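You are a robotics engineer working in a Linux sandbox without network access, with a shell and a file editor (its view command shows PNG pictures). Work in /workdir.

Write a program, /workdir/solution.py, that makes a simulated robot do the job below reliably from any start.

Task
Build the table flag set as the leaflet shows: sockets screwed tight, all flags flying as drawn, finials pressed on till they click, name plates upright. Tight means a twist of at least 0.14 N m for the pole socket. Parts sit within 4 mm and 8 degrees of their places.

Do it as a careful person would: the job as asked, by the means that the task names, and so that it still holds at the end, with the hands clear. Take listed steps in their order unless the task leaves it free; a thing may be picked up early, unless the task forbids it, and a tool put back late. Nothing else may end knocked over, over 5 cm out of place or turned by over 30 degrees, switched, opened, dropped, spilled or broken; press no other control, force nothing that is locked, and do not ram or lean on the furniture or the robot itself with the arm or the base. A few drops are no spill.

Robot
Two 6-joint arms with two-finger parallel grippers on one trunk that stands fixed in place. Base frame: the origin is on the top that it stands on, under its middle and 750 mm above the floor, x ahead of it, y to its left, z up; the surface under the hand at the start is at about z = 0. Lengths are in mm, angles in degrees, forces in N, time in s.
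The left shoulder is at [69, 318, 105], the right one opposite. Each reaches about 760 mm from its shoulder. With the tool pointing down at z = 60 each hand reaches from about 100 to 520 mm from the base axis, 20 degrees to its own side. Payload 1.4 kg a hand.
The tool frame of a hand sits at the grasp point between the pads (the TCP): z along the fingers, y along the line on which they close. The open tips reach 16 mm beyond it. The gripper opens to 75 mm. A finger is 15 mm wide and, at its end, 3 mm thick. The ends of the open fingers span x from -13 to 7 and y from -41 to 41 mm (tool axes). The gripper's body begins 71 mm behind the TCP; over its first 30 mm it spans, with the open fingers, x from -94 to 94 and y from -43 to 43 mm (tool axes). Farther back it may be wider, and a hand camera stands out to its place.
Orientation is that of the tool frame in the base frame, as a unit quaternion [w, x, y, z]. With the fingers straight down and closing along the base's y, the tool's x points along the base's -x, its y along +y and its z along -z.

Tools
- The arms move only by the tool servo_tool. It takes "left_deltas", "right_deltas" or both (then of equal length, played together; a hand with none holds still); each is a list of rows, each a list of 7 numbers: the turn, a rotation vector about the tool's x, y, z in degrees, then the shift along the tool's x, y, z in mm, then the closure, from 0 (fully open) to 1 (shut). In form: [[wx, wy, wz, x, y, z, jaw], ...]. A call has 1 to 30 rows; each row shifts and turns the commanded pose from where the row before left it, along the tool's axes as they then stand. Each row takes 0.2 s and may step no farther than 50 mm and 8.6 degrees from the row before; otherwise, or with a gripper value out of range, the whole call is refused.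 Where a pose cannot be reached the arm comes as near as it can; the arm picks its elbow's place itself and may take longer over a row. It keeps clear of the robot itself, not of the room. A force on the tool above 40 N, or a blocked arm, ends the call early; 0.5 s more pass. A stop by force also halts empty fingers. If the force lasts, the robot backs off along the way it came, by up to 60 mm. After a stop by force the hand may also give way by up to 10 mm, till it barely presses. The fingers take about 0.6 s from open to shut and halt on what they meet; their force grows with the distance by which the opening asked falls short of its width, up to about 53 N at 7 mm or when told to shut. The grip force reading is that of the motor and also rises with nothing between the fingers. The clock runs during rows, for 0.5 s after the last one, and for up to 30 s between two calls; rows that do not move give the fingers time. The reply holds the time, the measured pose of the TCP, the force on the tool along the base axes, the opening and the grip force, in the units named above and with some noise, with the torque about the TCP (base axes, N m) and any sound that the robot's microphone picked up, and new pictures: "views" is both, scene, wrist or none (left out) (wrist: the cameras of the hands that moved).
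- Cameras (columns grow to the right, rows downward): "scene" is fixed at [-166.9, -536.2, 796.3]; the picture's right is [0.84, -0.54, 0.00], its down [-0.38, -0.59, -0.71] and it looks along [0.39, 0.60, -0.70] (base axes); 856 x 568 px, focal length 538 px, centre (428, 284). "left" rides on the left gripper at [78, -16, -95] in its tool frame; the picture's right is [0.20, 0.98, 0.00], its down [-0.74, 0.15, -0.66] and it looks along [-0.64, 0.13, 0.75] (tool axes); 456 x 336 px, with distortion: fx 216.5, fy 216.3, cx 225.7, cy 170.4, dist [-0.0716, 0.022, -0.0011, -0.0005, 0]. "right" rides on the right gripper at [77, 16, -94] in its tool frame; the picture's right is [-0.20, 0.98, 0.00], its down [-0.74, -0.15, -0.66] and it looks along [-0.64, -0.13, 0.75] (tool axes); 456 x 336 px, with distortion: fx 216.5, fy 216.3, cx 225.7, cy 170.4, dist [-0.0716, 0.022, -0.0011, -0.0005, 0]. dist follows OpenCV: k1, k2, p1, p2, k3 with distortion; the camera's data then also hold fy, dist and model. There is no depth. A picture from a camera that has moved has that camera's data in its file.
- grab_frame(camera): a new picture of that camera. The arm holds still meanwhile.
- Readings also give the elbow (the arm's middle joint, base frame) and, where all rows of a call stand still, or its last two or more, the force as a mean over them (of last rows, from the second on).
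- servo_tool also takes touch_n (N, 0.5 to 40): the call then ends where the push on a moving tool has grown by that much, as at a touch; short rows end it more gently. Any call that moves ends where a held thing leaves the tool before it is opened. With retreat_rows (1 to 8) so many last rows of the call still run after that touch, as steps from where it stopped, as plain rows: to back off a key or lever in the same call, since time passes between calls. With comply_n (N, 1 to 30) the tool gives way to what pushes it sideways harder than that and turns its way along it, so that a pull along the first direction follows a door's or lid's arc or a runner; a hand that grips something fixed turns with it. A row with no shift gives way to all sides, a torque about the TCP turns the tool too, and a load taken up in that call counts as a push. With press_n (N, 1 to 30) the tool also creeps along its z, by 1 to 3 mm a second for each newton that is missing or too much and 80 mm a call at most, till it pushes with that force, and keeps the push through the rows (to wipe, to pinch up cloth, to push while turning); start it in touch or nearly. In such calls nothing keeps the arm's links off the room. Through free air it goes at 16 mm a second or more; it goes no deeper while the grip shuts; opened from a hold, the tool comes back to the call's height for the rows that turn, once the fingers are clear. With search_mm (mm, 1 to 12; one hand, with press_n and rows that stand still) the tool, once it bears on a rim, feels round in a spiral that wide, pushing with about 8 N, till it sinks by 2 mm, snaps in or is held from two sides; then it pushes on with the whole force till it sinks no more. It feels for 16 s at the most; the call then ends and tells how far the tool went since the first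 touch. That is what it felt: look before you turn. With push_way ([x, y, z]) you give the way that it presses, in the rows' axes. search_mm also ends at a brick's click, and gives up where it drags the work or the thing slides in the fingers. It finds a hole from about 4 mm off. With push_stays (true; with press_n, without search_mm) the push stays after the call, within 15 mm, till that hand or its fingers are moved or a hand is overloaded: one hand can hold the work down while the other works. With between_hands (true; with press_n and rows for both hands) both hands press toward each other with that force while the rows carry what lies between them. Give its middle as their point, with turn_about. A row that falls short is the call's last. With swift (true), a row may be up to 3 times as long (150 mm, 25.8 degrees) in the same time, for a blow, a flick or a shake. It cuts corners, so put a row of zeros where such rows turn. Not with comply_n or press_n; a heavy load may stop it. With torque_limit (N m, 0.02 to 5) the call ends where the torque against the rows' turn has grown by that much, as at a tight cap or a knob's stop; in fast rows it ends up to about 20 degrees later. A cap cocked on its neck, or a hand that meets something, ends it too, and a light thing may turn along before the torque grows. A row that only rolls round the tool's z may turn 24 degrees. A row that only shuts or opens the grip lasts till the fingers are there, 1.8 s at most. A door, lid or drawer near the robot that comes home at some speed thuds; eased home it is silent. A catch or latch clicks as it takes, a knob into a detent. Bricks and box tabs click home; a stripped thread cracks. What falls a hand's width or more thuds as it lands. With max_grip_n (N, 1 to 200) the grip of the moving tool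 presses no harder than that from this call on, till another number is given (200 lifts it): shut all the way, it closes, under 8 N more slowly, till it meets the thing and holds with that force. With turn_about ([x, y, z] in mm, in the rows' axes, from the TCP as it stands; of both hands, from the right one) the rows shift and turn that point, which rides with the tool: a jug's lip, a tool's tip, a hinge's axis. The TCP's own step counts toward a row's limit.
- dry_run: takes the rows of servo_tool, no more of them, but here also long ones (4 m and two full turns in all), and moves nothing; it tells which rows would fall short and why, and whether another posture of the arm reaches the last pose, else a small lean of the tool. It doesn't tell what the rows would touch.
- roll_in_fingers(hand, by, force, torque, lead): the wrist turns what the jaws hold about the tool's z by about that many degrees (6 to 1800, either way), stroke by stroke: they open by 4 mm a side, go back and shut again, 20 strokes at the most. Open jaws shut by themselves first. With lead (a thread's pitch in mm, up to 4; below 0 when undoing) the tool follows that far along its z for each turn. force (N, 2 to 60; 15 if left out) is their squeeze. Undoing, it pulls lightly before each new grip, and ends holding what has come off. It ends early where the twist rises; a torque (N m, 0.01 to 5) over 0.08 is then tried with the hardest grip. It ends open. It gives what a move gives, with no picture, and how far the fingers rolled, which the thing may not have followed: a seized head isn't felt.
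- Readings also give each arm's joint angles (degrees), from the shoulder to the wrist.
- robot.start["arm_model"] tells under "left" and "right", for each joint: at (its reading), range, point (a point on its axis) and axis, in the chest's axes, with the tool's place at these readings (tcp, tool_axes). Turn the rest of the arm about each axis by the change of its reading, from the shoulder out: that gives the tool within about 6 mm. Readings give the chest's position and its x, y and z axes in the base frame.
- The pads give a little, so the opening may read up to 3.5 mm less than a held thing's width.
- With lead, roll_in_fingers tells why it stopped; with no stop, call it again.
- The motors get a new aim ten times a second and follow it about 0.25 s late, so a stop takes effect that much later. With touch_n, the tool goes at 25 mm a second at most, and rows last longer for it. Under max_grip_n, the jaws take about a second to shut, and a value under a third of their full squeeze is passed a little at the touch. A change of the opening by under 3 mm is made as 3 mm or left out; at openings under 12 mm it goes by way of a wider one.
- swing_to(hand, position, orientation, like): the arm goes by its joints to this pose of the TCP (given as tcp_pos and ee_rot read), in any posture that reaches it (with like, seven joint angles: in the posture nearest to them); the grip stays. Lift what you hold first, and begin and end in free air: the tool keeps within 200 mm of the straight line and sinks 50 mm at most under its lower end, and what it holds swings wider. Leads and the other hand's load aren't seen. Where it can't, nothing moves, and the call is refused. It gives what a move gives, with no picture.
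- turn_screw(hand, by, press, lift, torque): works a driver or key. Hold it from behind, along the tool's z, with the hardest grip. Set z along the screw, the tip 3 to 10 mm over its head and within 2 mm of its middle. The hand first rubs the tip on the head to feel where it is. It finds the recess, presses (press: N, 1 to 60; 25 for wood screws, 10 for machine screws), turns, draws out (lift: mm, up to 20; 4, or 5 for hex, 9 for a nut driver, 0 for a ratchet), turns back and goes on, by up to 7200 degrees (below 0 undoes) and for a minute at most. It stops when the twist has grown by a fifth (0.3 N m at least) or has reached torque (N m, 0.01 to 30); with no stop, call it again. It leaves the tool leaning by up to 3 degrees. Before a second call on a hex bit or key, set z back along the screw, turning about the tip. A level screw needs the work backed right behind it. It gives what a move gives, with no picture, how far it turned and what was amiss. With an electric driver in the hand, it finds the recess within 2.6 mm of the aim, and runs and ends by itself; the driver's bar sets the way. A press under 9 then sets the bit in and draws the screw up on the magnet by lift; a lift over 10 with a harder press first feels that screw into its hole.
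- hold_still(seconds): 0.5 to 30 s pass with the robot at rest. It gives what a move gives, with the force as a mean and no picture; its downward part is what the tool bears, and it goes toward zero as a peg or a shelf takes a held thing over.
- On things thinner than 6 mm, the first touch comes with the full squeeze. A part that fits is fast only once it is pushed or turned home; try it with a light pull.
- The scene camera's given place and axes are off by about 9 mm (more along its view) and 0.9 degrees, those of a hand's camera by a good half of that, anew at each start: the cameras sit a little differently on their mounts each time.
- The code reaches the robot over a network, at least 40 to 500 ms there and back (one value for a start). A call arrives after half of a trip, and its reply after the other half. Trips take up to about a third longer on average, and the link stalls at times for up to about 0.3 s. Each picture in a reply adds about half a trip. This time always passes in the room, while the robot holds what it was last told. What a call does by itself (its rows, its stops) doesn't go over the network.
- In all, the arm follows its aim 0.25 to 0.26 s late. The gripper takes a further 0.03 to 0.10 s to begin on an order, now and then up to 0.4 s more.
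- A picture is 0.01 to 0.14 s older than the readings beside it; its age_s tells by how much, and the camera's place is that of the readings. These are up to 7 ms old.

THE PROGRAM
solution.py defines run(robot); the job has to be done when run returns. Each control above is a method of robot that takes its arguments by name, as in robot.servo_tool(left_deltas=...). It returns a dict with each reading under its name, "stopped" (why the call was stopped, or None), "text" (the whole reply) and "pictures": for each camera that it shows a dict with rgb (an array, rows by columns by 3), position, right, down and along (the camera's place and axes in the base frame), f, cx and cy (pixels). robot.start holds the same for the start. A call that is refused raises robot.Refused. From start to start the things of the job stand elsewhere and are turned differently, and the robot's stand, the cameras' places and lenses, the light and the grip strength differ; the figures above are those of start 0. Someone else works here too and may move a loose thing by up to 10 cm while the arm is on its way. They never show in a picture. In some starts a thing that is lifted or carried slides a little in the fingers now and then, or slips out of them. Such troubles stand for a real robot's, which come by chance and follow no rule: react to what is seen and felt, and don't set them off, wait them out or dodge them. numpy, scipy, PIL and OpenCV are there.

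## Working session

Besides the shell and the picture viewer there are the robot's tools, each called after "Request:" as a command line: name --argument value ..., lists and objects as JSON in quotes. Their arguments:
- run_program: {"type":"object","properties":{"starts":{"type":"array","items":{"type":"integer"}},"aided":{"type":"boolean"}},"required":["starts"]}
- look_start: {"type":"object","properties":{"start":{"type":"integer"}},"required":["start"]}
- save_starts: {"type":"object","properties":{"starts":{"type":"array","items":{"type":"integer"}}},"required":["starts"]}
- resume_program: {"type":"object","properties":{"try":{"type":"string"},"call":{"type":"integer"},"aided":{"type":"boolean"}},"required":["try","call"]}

Start 0 reads:
clock: 0.0
left_tcp_pos: [188.3, 630.1, 112.7]
left_ee_rot: [-0.003, -0.003, 1.0, 0.007]
left_wrist_force: [0.5, 0.8, 0.2]
left_wrist_torque: [0.03, -0.02, 0.01]
left_gripper_width: 74.9
left_grasp_force: 0.2
left_joint angles: [-62.2, 21.8, 0.0, 81.3, 76.3, 90.6, -61.9]
left_elbow: [114.9, 405.1, 349.8]
right_tcp_pos: [397.9, -295.0, 122.1]
right_ee_rot: [-0.012, 0.002, 1.0, 0.005]
right_wrist_force: [-0.2, 0.6, -0.7]
right_wrist_torque: [0.01, 0.02, -0.01]
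right_gripper_width: 74.9
right_grasp_force: 0.0
right_joint angles: [0.5, 26.0, 0.0, 73.4, 81.9, 89.4, 0.7]
right_elbow: [196.0, -299.0, 342.0]
chest position: [0.1, 0.1, 105.1]
chest axes: [[1.0, 0.0, 0.0], [0.0, 1.0, 0.0], [0.0, 0.0, 1.0]]
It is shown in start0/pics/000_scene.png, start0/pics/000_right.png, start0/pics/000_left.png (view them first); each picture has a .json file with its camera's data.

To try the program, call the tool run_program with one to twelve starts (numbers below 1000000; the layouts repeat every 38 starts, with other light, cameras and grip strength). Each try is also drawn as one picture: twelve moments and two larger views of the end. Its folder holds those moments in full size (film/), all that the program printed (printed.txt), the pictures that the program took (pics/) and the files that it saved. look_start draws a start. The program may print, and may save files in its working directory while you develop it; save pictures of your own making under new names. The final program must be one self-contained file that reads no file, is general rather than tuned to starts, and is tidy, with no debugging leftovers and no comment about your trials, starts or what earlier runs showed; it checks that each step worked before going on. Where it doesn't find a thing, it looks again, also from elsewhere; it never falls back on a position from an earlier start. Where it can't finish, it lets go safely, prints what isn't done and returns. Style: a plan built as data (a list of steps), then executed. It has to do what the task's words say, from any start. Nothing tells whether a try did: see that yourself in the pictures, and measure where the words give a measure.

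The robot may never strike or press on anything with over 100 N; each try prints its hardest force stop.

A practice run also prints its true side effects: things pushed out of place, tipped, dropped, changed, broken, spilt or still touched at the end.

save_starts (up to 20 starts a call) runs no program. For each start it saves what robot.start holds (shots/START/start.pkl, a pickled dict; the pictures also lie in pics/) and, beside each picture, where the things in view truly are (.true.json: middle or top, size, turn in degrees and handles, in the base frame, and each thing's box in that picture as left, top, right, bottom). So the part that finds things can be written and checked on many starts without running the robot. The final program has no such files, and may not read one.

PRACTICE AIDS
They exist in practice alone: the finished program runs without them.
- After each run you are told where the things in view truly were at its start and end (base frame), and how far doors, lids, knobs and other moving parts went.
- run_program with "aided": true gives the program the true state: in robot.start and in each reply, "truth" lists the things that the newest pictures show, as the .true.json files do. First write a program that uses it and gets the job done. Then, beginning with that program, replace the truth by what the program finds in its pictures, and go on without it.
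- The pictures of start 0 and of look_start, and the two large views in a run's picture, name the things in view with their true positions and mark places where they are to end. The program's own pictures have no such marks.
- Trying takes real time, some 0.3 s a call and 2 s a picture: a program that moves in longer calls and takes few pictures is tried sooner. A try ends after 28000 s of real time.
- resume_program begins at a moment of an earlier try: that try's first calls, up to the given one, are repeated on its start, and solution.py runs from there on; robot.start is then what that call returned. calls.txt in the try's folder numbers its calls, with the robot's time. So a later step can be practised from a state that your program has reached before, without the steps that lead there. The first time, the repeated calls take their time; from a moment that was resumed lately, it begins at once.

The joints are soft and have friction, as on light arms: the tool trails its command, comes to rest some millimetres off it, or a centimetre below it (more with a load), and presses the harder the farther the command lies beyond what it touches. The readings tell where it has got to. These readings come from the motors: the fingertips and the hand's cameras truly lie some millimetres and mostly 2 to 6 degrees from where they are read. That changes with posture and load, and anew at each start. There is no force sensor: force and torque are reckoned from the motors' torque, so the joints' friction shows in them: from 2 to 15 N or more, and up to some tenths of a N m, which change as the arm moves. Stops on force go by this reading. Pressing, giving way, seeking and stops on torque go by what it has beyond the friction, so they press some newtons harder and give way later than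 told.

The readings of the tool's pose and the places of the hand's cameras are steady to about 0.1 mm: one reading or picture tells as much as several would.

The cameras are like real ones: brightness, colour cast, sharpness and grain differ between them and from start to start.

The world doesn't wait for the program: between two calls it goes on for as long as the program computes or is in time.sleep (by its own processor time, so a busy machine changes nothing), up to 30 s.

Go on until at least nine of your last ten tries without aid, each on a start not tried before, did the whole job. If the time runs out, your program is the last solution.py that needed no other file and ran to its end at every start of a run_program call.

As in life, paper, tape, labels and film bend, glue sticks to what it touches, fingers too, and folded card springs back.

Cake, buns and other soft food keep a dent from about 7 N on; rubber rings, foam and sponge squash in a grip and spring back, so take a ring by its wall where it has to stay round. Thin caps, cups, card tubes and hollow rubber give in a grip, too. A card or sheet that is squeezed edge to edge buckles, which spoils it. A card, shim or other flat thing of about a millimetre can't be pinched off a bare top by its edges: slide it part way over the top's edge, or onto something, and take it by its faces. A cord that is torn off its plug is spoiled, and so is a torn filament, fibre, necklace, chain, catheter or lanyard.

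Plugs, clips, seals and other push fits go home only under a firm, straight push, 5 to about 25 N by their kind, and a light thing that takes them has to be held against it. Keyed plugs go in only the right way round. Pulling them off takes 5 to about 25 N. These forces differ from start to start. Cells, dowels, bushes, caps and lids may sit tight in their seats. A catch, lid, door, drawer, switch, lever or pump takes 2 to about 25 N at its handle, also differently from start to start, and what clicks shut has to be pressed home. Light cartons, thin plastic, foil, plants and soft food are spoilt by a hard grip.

```bash
cd /workdir; ls -laR . | head -50; cat start0/pics/*.json; nproc; free -g; python3 -V; pip list 2>/dev/null
```

```text
.:
total 16
drwxr-xr-x  4 agent agent 4096 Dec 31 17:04 .
drwxr-xr-x 22 root  root  4096 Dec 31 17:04 ..
drwxr-xr-x  2 agent agent 4096 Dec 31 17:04 pics
drwxr-xr-x  3 agent agent 4096 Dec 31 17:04 start0

./pics:
total 8
drwxr-xr-x 2 agent agent 4096 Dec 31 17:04 .
drwxr-xr-x 4 agent agent 4096 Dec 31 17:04 ..

./start0:
total 12
drwxr-xr-x 3 agent agent 4096 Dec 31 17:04 .
drwxr-xr-x 4 agent agent 4096 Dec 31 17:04 ..
drwxr-xr-x 2 agent agent 4096 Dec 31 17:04 pics

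./start0/pics:
total 1220
drwxr-xr-x 2 agent agent   4096 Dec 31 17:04 .
drwxr-xr-x 3 agent agent   4096 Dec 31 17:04 ..
-rw-r--r-- 1 agent agent    274 Jan  1  1970 000_left.json
-rw-r--r-- 1 agent agent 205255 Jan  1  1970 000_left.png
-rw-r--r-- 1 agent agent    275 Jan  1  1970 000_right.json
-rw-r--r-- 1 agent agent 216864 Jan  1  1970 000_right.png
-rw-r--r-- 1 agent agent    195 Jan  1  1970 000_scene.json
-rw-r--r-- 1 agent agent 800676 Jan  1  1970 000_scene.png
{"position": [110.8, 611.0, 207.3], "right": [-0.2073, 0.9782, 0.0144], "down": [0.7416, 0.1474, 0.6545], "along": [0.6381, 0.1463, -0.7559], "f": 216.5, "cx": 225.7, "cy": 170.4, "fy": 216.3, "dist": [-0.0716, 0.022, -0.0011, -0.0005, 0], "model": "radial", "age_s": 0.025}{"position": [322.6, -279.6, 218.4], "right": [0.2078, 0.9781, 0.0054], "down": [0.753, -0.1635, 0.6374], "along": [0.6243, -0.1284, -0.7706], "f": 216.5, "cx": 225.7, "cy": 170.4, "fy": 216.3, "dist": [-0.0716, 0.022, -0.0011, -0.0005, 0], "model": "radial", "age_s": 0.031}{"position": [-166.9, -536.2, 796.3], "right": [0.8414, -0.5404, 0.0], "down": [-0.3789, -0.59, -0.7129], "along": [0.3853, 0.5999, -0.7012], "f": 537.9, "cx": 428.0, "cy": 284.0, "age_s": 0.113}2
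               total        used        free      shared  buff/cache   available
Mem:               3           0           3           0           0           3
Swap:              0           0           0
Python 3.13.15
```

View /workdir/start0/pics/000_scene.png

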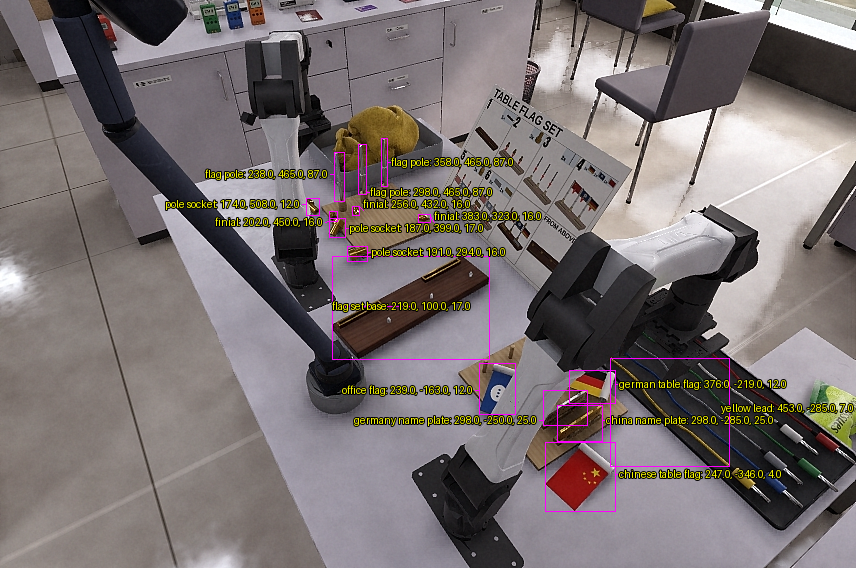

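View /workdir/start0/pics/000_right.png

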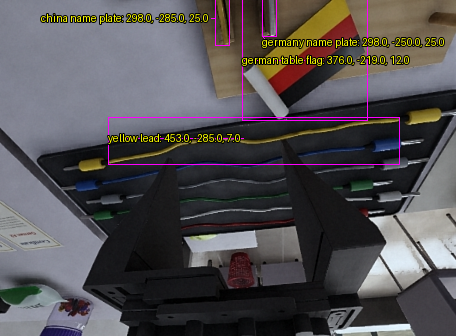

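View /workdir/start0/pics/000_left.png

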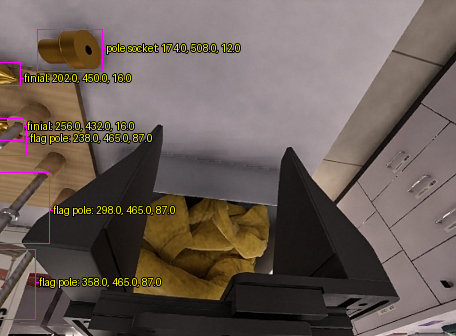

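Request:
save_starts --starts '[0,1,2,3,4,5,6,7,8,9,10,11,12,13,14,15,16,17,18,19]'

```text
shots/0: start.pkl, pics/000_scene.true.json, pics/000_right.true.json, pics/000_left.true.json
shots/1: start.pkl, pics/000_scene.true.json, pics/000_right.true.json, pics/000_left.true.json
shots/2: start.pkl, pics/000_scene.true.json, pics/000_right.true.json, pics/000_left.true.json
shots/3: start.pkl, pics/000_scene.true.json, pics/000_right.true.json, pics/000_left.true.json
shots/4: start.pkl, pics/000_scene.true.json, pics/000_right.true.json, pics/000_left.true.json
shots/5: start.pkl, pics/000_scene.true.json, pics/000_right.true.json, pics/000_left.true.json
shots/6: start.pkl, pics/000_scene.true.json, pics/000_right.true.json, pics/000_left.true.json
shots/7: start.pkl, pics/000_scene.true.json, pics/000_right.true.json, pics/000_left.true.json
shots/8: start.pkl, pics/000_scene.true.json, pics/000_right.true.json, pics/000_left.true.json
shots/9: start.pkl, pics/000_scene.true.json, pics/000_right.true.json, pics/000_left.true.json
shots/10: start.pkl, pics/000_scene.true.json, pics/000_right.true.json, pics/000_left.true.json
shots/11: start.pkl, pics/000_scene.true.json, pics/000_right.true.json, pics/000_left.true.json
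shots/12: start.pkl, pics/000_scene.true.json, pics/000_right.true.json, pics/000_left.true.json
shots/13: start.pkl, pics/000_scene.true.json, pics/000_right.true.json, pics/000_left.true.json
shots/14: start.pkl, pics/000_scene.true.json, pics/000_right.true.json, pics/000_left.true.json
shots/15: start.pkl, pics/000_scene.true.json, pics/000_right.true.json, pics/000_left.true.json
shots/16: start.pkl, pics/000_scene.true.json, pics/000_right.true.json, pics/000_left.true.json
shots/17: start.pkl, pics/000_scene.true.json, pics/000_right.true.json, pics/000_left.true.json
shots/18: start.pkl, pics/000_scene.true.json, pics/000_right.true.json, pics/000_left.true.json
shots/19: start.pkl, pics/000_scene.true.json, pics/000_right.true.json, pics/000_left.true.json
```

```bash
cd /workdir; ls -R shots | head -40; python3 -c "
import numpy, scipy, cv2, PIL; print(numpy.__version__, scipy.__version__, cv2.__version__, PIL.__version__)"; python3 -c "help('modules')" 2>/dev/null | tail -80; which gcc g++ cc clang
```

```text
shots:
0
1
10
11
12
13
14
15
16
17
18
19
2
3
4
5
6
7
8
9

shots/0:
pics
start.pkl

shots/0/pics:
000_left.json
000_left.png
000_left.true.json
000_right.json
000_right.png
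000_right.true.json
000_scene.json
000_scene.png
000_scene.true.json

shots/1:
pics
start.pkl
2.3.5 1.16.1 4.12.0 12.3.0
__future__          _string             fileinput           resource
__hello__           _strptime           fnmatch             rlcompleter
__phello__          _struct             fractions           robot_link
_abc                _suggestions        fsspec              runpy
_aix_support        _symtable           ftplib              sched
_android_support    _sysconfig          functools           scipy
_apple_support      _sysconfigdata__linux_x86_64-linux-gnu gc                  secrets
_ast                _testbuffer         genericpath         select
_asyncio            _testcapi           getopt              selectors
_bisect             _testclinic         getpass             shelve
_blake2             _testclinic_limited gettext             shlex
_bz2                _testexternalinspection glfw                shutil
_codecs             _testimportmultiple glob                signal
_codecs_cn          _testinternalcapi   graphlib            site
_codecs_hk          _testlimitedcapi    grp                 smtplib
_codecs_iso2022     _testmultiphase     gzip                socket
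_codecs_jp          _testsinglephase    hashlib             socketserver
_codecs_kr          _thread             heapq               sqlite3
_codecs_tw          _threading_local    hmac                sre_compile
_collections        _tokenize           html                sre_constants
_collections_abc    _tracemalloc        http                sre_parse
_colorize           _typing             idlelib             ssl
_compat_pickle      _uuid               imaplib             stat
_compression        _warnings           importlib           statistics
_contextvars        _weakref            importlib_resources string
_csv                _weakrefset         inspect             stringprep
_ctypes             _xxtestfuzz         io                  struct
_ctypes_test        _zoneinfo           ipaddress           subprocess
_curses             abc                 itertools           symtable
_curses_panel       absl                json                sys
_datetime           antigravity         keyword             sysconfig
_dbm                argparse            linecache           syslog
_decimal            array               locale              tabnanny
_elementtree        ast                 logging             tarfile
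_functools          asyncio             lzma                tempfile
_gdbm               atexit              mailbox             termios
_hashlib            base64              marshal             test
_heapq              bdb                 math                textwrap
_imp                binascii            mimetypes           this
_interpchannels     bisect              mmap                threading
_interpqueues       builtins            modulefinder        time
_interpreters       bz2                 mujoco              timeit
_io                 cProfile            multiprocessing     tkinter
_ios_support        calendar            netrc               token
_json               cmath               ntpath              tokenize
_locale             cmd                 nturl2path          tomllib
_lsprof             code                numbers             trace
_lzma               codecs              numpy               traceback
_markupbase         codeop              opcode              tracemalloc
_md5                collections         operator            tty
_multibytecodec     colorsys            optparse            turtle
_multiprocessing    compileall          os                  turtledemo
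_opcode             concurrent          pathlib             types
_opcode_metadata    configparser        pdb                 typing
_operator           contextlib          pickle              typing_extensions
_osx_support        contextvars         pickletools         unicodedata
_pickle             copy                pkgutil             unittest
_posixshmem         copyreg             platform            urllib
_posixsubprocess    csv                 plistlib            uuid
_py_abc             ctypes              poplib              venv
_pydatetime         curses              posix               warnings
_pydecimal          cv2                 posixpath           wave
_pyio               dataclasses         pprint              weakref
_pylong             datetime            profile             webbrowser
_pyrepl             dbm                 pstats              wsgiref
_queue              decimal             pty                 xml
_random             difflib             pwd                 xmlrpc
_sha1               dis                 py_compile          xxlimited
_sha2               doctest             pyclbr              xxlimited_35
_sha3               email               pydoc               xxsubtype
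_signal             encodings           pydoc_data          zipapp
_sitebuiltins       ensurepip           pyexpat             zipfile
_socket             enum                queue               zipimport
_sqlite3            errno               quopri              zipp
_sre                etils               random              zlib
_ssl                faulthandler        re                  zoneinfo

Enter any module name to get more help.  Or, type "modules spam" to search
for modules whose name or summary contain the string "spam".
which: no gcc in (/usr/local/sbin:/usr/local/bin:/usr/sbin:/usr/bin:/sbin:/bin)
which: no g++ in (/usr/local/sbin:/usr/local/bin:/usr/sbin:/usr/bin:/sbin:/bin)
which: no cc in (/usr/local/sbin:/usr/local/bin:/usr/sbin:/usr/bin:/sbin:/bin)
which: no clang in (/usr/local/sbin:/usr/local/bin:/usr/sbin:/usr/bin:/sbin:/bin)
```

```bash
cd /workdir; cat shots/0/pics/000_scene.true.json; echo; python3 -c "
import pickle,pprint
d=pickle.load(open('shots/0/start.pkl','rb'))
for k,v in d.items():
    if k=='pictures':
        for c,p in v.items(): print(c,{a:(b.shape if a=='rgb' else b) for a,b in p.items()})
    else: print(k,':',v)
"
```

```text
{"time_s": 0.0, "things": [{"name": "flag set base", "centre": [219.0, 100.0, 17.0], "size": [330.0, 90.0, 33.0], "yaw": -174.0, "tilt": 0, "foot_top_z": [0.0, 33.0], "box": [332, 256, 489, 359]}, {"name": "flag pole", "centre": [238.0, 465.0, 87.0], "size": [14.0, 14.0, 158.0], "yaw": -90.0, "tilt": 0, "foot_top_z": [8.0, 166.0], "box": [334, 152, 344, 201]}, {"name": "chinese table flag", "centre": [247.0, -346.0, 4.0], "size": [98.0, 15.0, 60.0], "yaw": -171.0, "tilt": 90, "foot_top_z": [-7.0, 16.0], "box": [545, 442, 615, 511]}, {"name": "flag pole", "centre": [298.0, 465.0, 87.0], "size": [14.0, 14.0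, 158.0], "yaw": -90.0, "tilt": 0, "foot_top_z": [8.0, 166.0], "box": [358, 144, 366, 194]}, {"name": "office flag", "centre": [239.0, -163.0, 12.0], "size": [98.0, 15.0, 60.0], "yaw": -144.0, "tilt": 90, "foot_top_z": [1.0, 24.0], "box": [479, 363, 515, 414]}, {"name": "flag pole", "centre": [358.0, 465.0, 87.0], "size": [14.0, 14.0, 158.0], "yaw": -90.0, "tilt": 0, "foot_top_z": [8.0, 166.0], "box": [381, 138, 387, 186]}, {"name": "german table flag", "centre": [376.0, -219.0, 12.0], "size": [98.0, 15.0, 60.0], "yaw": 120.0, "tilt": 90, "foot_top_z": [1.0, 24.0], "box": [569, 370, 615, 403]}, {"name": "china name plate", "centre": [298.0, -285.0, 25.0], "size": [90.0, 4.0, 34.0], "yaw": 0.0, "tilt": 0, "foot_top_z": [8.0, 42.0], "box": [557, 405, 602, 441]}, {"name": "germany name plate", "centre": [298.0, -250.0, 25.0], "size": [90.0, 4.0, 34.0], "yaw": 0.0, "tilt": 0, "foot_top_z": [8.0, 42.0], "box": [543, 390, 587, 425]}, {"name": "pole socket", "centre": [187.0, 399.0, 17.0], "size": [28.0, 28.0, 38.0], "yaw": -153.0, "tilt": 120, "foot_top_z": [-4.0, 39.0], "box": [329, 218, 345, 237]}, {"name": "finial", "centre": [383.0, 323.0, 16.0], "size": [17.0, 17.0, 28.0], "yaw": 55.0, "tilt": 86, "foot_top_z": [5.0, 28.0], "box": [418, 214, 430, 222]}, {"name": "pole socket", "centre": [174.0, 508.0, 12.0], "size": [28.0, 28.0, 38.0], "yaw": -162.0, "tilt": 101, "foot_top_z": [-8.0, 33.0], "box": [306, 198, 319, 215]}, {"name": "finial", "centre": [202.0, 450.0, 16.0], "size": [17.0, 17.0, 28.0], "yaw": -22.0, "tilt": 86, "foot_top_z": [5.0, 28.0], "box": [329, 211, 337, 221]}, {"name": "pole socket", "centre": [191.0, 294.0, 16.0], "size": [28.0, 28.0, 38.0], "yaw": 174.0, "tilt": 83, "foot_top_z": [0.0, 32.0], "box": [347, 246, 367, 261]}, {"name": "finial", "centre":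 [256.0, 432.0, 16.0], "size": [17.0, 17.0, 28.0], "yaw": -6.0, "tilt": 86, "foot_top_z": [5.0, 28.0], "box": [352, 206, 359, 215]}, {"name": "yellow lead", "centre": [453.0, -285.0, 7.0], "corners": [[453.0, -462.0, 11.0], [453.0, -462.0, 11.0], [453.0, -108.0, 11.0], [453.0, -108.0, 11.0]], "top_z": 11.0, "box": [610, 358, 729, 466]}]}
stopped : None
text : clock: 0.0
left_tcp_pos: [188.3, 630.1, 112.7]
left_ee_rot: [-0.003, -0.003, 1.0, 0.007]
left_wrist_force: [0.5, 0.8, 0.2]
left_wrist_torque: [0.03, -0.02, 0.01]
left_gripper_width: 74.9
left_grasp_force: 0.2
left_joint angles: [-62.2, 21.8, 0.0, 81.3, 76.3, 90.6, -61.9]
left_elbow: [114.9, 405.1, 349.8]
right_tcp_pos: [397.9, -295.0, 122.1]
right_ee_rot: [-0.012, 0.002, 1.0, 0.005]
right_wrist_force: [-0.2, 0.6, -0.7]
right_wrist_torque: [0.01, 0.02, -0.01]
right_gripper_width: 74.9
right_grasp_force: 0.0
right_joint angles: [0.5, 26.0, 0.0, 73.4, 81.9, 89.4, 0.7]
right_elbow: [196.0, -299.0, 342.0]
chest position: [0.1, 0.1, 105.1]
chest axes: [[1.0, 0.0, 0.0], [0.0, 1.0, 0.0], [0.0, 0.0, 1.0]]
clock : 0.0
left_tcp_pos : [188.3, 630.1, 112.7]
left_ee_rot : [-0.003, -0.003, 1.0, 0.007]
left_wrist_force : [0.5, 0.8, 0.2]
left_wrist_torque : [0.03, -0.02, 0.01]
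left_gripper_width : 74.9
left_grasp_force : 0.2
left_joint angles : [-62.2, 21.8, 0.0, 81.3, 76.3, 90.6, -61.9]
left_elbow : [114.9, 405.1, 349.8]
right_tcp_pos : [397.9, -295.0, 122.1]
right_ee_rot : [-0.012, 0.002, 1.0, 0.005]
right_wrist_force : [-0.2, 0.6, -0.7]
right_wrist_torque : [0.01, 0.02, -0.01]
right_gripper_width : 74.9
right_grasp_force : 0.0
right_joint angles : [0.5, 26.0, 0.0, 73.4, 81.9, 89.4, 0.7]
right_elbow : [196.0, -299.0, 342.0]
chest position : [0.1, 0.1, 105.1]
chest axes : [[1.0, 0.0, 0.0], [0.0, 1.0, 0.0], [0.0, 0.0, 1.0]]
scene {'position': array([-166.9, -536.2,  796.3]), 'right': array([ 0.8414, -0.5404,  0.    ]), 'down': array([-0.3789, -0.59  , -0.7129]), 'along': array([ 0.3853,  0.5999, -0.7012]), 'f': 537.9, 'cx': 428.0, 'cy': 284.0, 'age_s': 0.113, 'rgb': (568, 856, 3)}
right {'position': array([ 322.6, -279.6,  218.4]), 'right': array([0.2078, 0.9781, 0.0054]), 'down': array([ 0.753 , -0.1635,  0.6374]), 'along': array([ 0.6243, -0.1284, -0.7706]), 'f': 216.5, 'cx': 225.7, 'cy': 170.4, 'fy': 216.3, 'dist': array([-0.0716,  0.022 , -0.0011, -0.0005,  0.    ]), 'model': 'radial', 'age_s': 0.031, 'rgb': (336, 456, 3)}
left {'position': array([110.8, 611. , 207.3]), 'right': array([-0.2073,  0.9782,  0.0144]), 'down': array([0.7416, 0.1474, 0.6545]), 'along': array([ 0.6381,  0.1463, -0.7559]), 'f': 216.5, 'cx': 225.7, 'cy': 170.4, 'fy': 216.3, 'dist': array([-0.0716,  0.022 , -0.0011, -0.0005,  0.    ]), 'model': 'radial', 'age_s': 0.025, 'rgb': (336, 456, 3)}
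arm_model : {'left': {'at': [-62.16, 21.84, 0.0, 81.32, 76.31, 90.64, -61.85], 'range': [[-148.0, 173.0], [-88.0, 118.0], [0.0, 0.0], [2.0, 175.0], [-88.0, 88.0], [2.0, 178.0], [-118.0, 118.0]], 'point': [[60.0, 300.0, -40.9], [69.4, 317.7, 0.0], [69.4, 317.7, 0.0], [115.2, 404.5, 245.1], [233.0, 627.6, 247.7], [251.8, 663.1, 174.1], [233.1, 628.6, 138.4]], 'axis': [[0.0, 0.0, -1.0], [-0.8843, 0.467, 0.0], [0.0, 0.0, 0.0], [-0.8843, 0.467, 0.0], [-0.8843, 0.467, 0.0], [0.467, 0.8842, 0.0093], [0.0055, -0.0134, 0.9999]], 'slides': [False, False, False, False, False, False, False], 'tcp': [188.4, 630.2, 7.7], 'tool_axes': [[-1.0, -0.0055, 0.0054], [-0.0054, 0.9999, 0.0134], [-0.0055, 0.0134, -0.9999]]}, 'right': {'at': [0.48, 26.03, 0.0, 73.43, 81.89, 89.4, 0.71], 'range': [[-148.0, 173.0], [-88.0, 118.0], [0.0, 0.0], [2.0, 175.0], [-88.0, 88.0], [2.0, 178.0], [-118.0, 118.0]], 'point': [[60.0, -300.0, -40.9], [80.0, -299.8, 0.0], [80.0, -299.8, 0.0], [195.9, -298.8, 237.3], [447.4, -296.7, 256.1], [485.1, -296.4, 181.2], [444.8, -296.4, 146.9]], 'axis': [[0.0, 0.0, 1.0], [-0.0084, 1.0, 0.0], [0.0, 0.0, 0.0], [-0.0084, 1.0, 0.0], [-0.0084, 1.0, 0.0], [-0.9997, -0.0084, 0.0236], [-0.0237, 0.0102, -0.9997]], 'slides': [False, False, False, False, False, False, False], 'tcp': [397.7, -294.9, 17.0], 'tool_axes': [[-0.9997, 0.004, 0.0238], [0.0042, 0.9999, 0.0101], [-0.0237, 0.0102, -0.9997]]}}
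```

Request:
save_starts --starts '[20,21,22,23,24,25,26,27,28,29,30,31,32,33,34,35,36,37]'

```text
shots/20: start.pkl, pics/000_scene.true.json, pics/000_right.true.json, pics/000_left.true.json
shots/21: start.pkl, pics/000_scene.true.json, pics/000_right.true.json, pics/000_left.true.json
shots/22: start.pkl, pics/000_scene.true.json, pics/000_right.true.json, pics/000_left.true.json
shots/23: start.pkl, pics/000_scene.true.json, pics/000_right.true.json, pics/000_left.true.json
shots/24: start.pkl, pics/000_scene.true.json, pics/000_right.true.json, pics/000_left.true.json
shots/25: start.pkl, pics/000_scene.true.json, pics/000_right.true.json, pics/000_left.true.json
shots/26: start.pkl, pics/000_scene.true.json, pics/000_right.true.json, pics/000_left.true.json
shots/27: start.pkl, pics/000_scene.true.json, pics/000_right.true.json, pics/000_left.true.json
shots/28: start.pkl, pics/000_scene.true.json, pics/000_right.true.json, pics/000_left.true.json
shots/29: start.pkl, pics/000_scene.true.json, pics/000_right.true.json, pics/000_left.true.json
shots/30: start.pkl, pics/000_scene.true.json, pics/000_right.true.json, pics/000_left.true.json
shots/31: start.pkl, pics/000_scene.true.json, pics/000_right.true.json, pics/000_left.true.json
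shots/32: start.pkl, pics/000_scene.true.json, pics/000_right.true.json, pics/000_left.true.json
shots/33: start.pkl, pics/000_scene.true.json, pics/000_right.true.json, pics/000_left.true.json
shots/34: start.pkl, pics/000_scene.true.json, pics/000_right.true.json, pics/000_left.true.json
shots/35: start.pkl, pics/000_scene.true.json, pics/000_right.true.json, pics/000_left.true.json
shots/36: start.pkl, pics/000_scene.true.json, pics/000_right.true.json, pics/000_left.true.json
shots/37: start.pkl, pics/000_scene.true.json, pics/000_right.true.json, pics/000_left.true.json
```

```bash
cd /workdir; mkdir -p v; cat > mont.py <<'E'
import cv2,numpy as np,sys
def mont(ims,cols):
    h=max(i.shape[0] for i in ims); w=max(i.shape[1] for i in ims)
    rows=(len(ims)+cols-1)//cols
    o=np.zeros((rows*h,cols*w,3),np.uint8)
    for k,i in enumerate(ims):
        o[k//cols*h:k//cols*h+i.shape[0],k%cols*w:k%cols*w+i.shape[1]]=i
    return o
E
python3 -c "
from mont import *
for b in range(0,38,4):
    ims=[]
    for s in range(b,min(b+4,38)):
        i=cv2.imread(f'shots/{s}/pics/000_scene.png'); cv2.putText(i,str(s),(10,30),0,1,(0,255,255),2); ims.append(i)
    cv2.imwrite(f'v/sc{b}.png',mont(ims,2))
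i=cv2.imread('shots/0/pics/000_scene.png')
cv2.imwrite('v/a.png',cv2.resize(i[70:380,290:650],None,fx=4,fy=4,interpolation=cv2.INTER_CUBIC))
"
```

```text
(no output)
```

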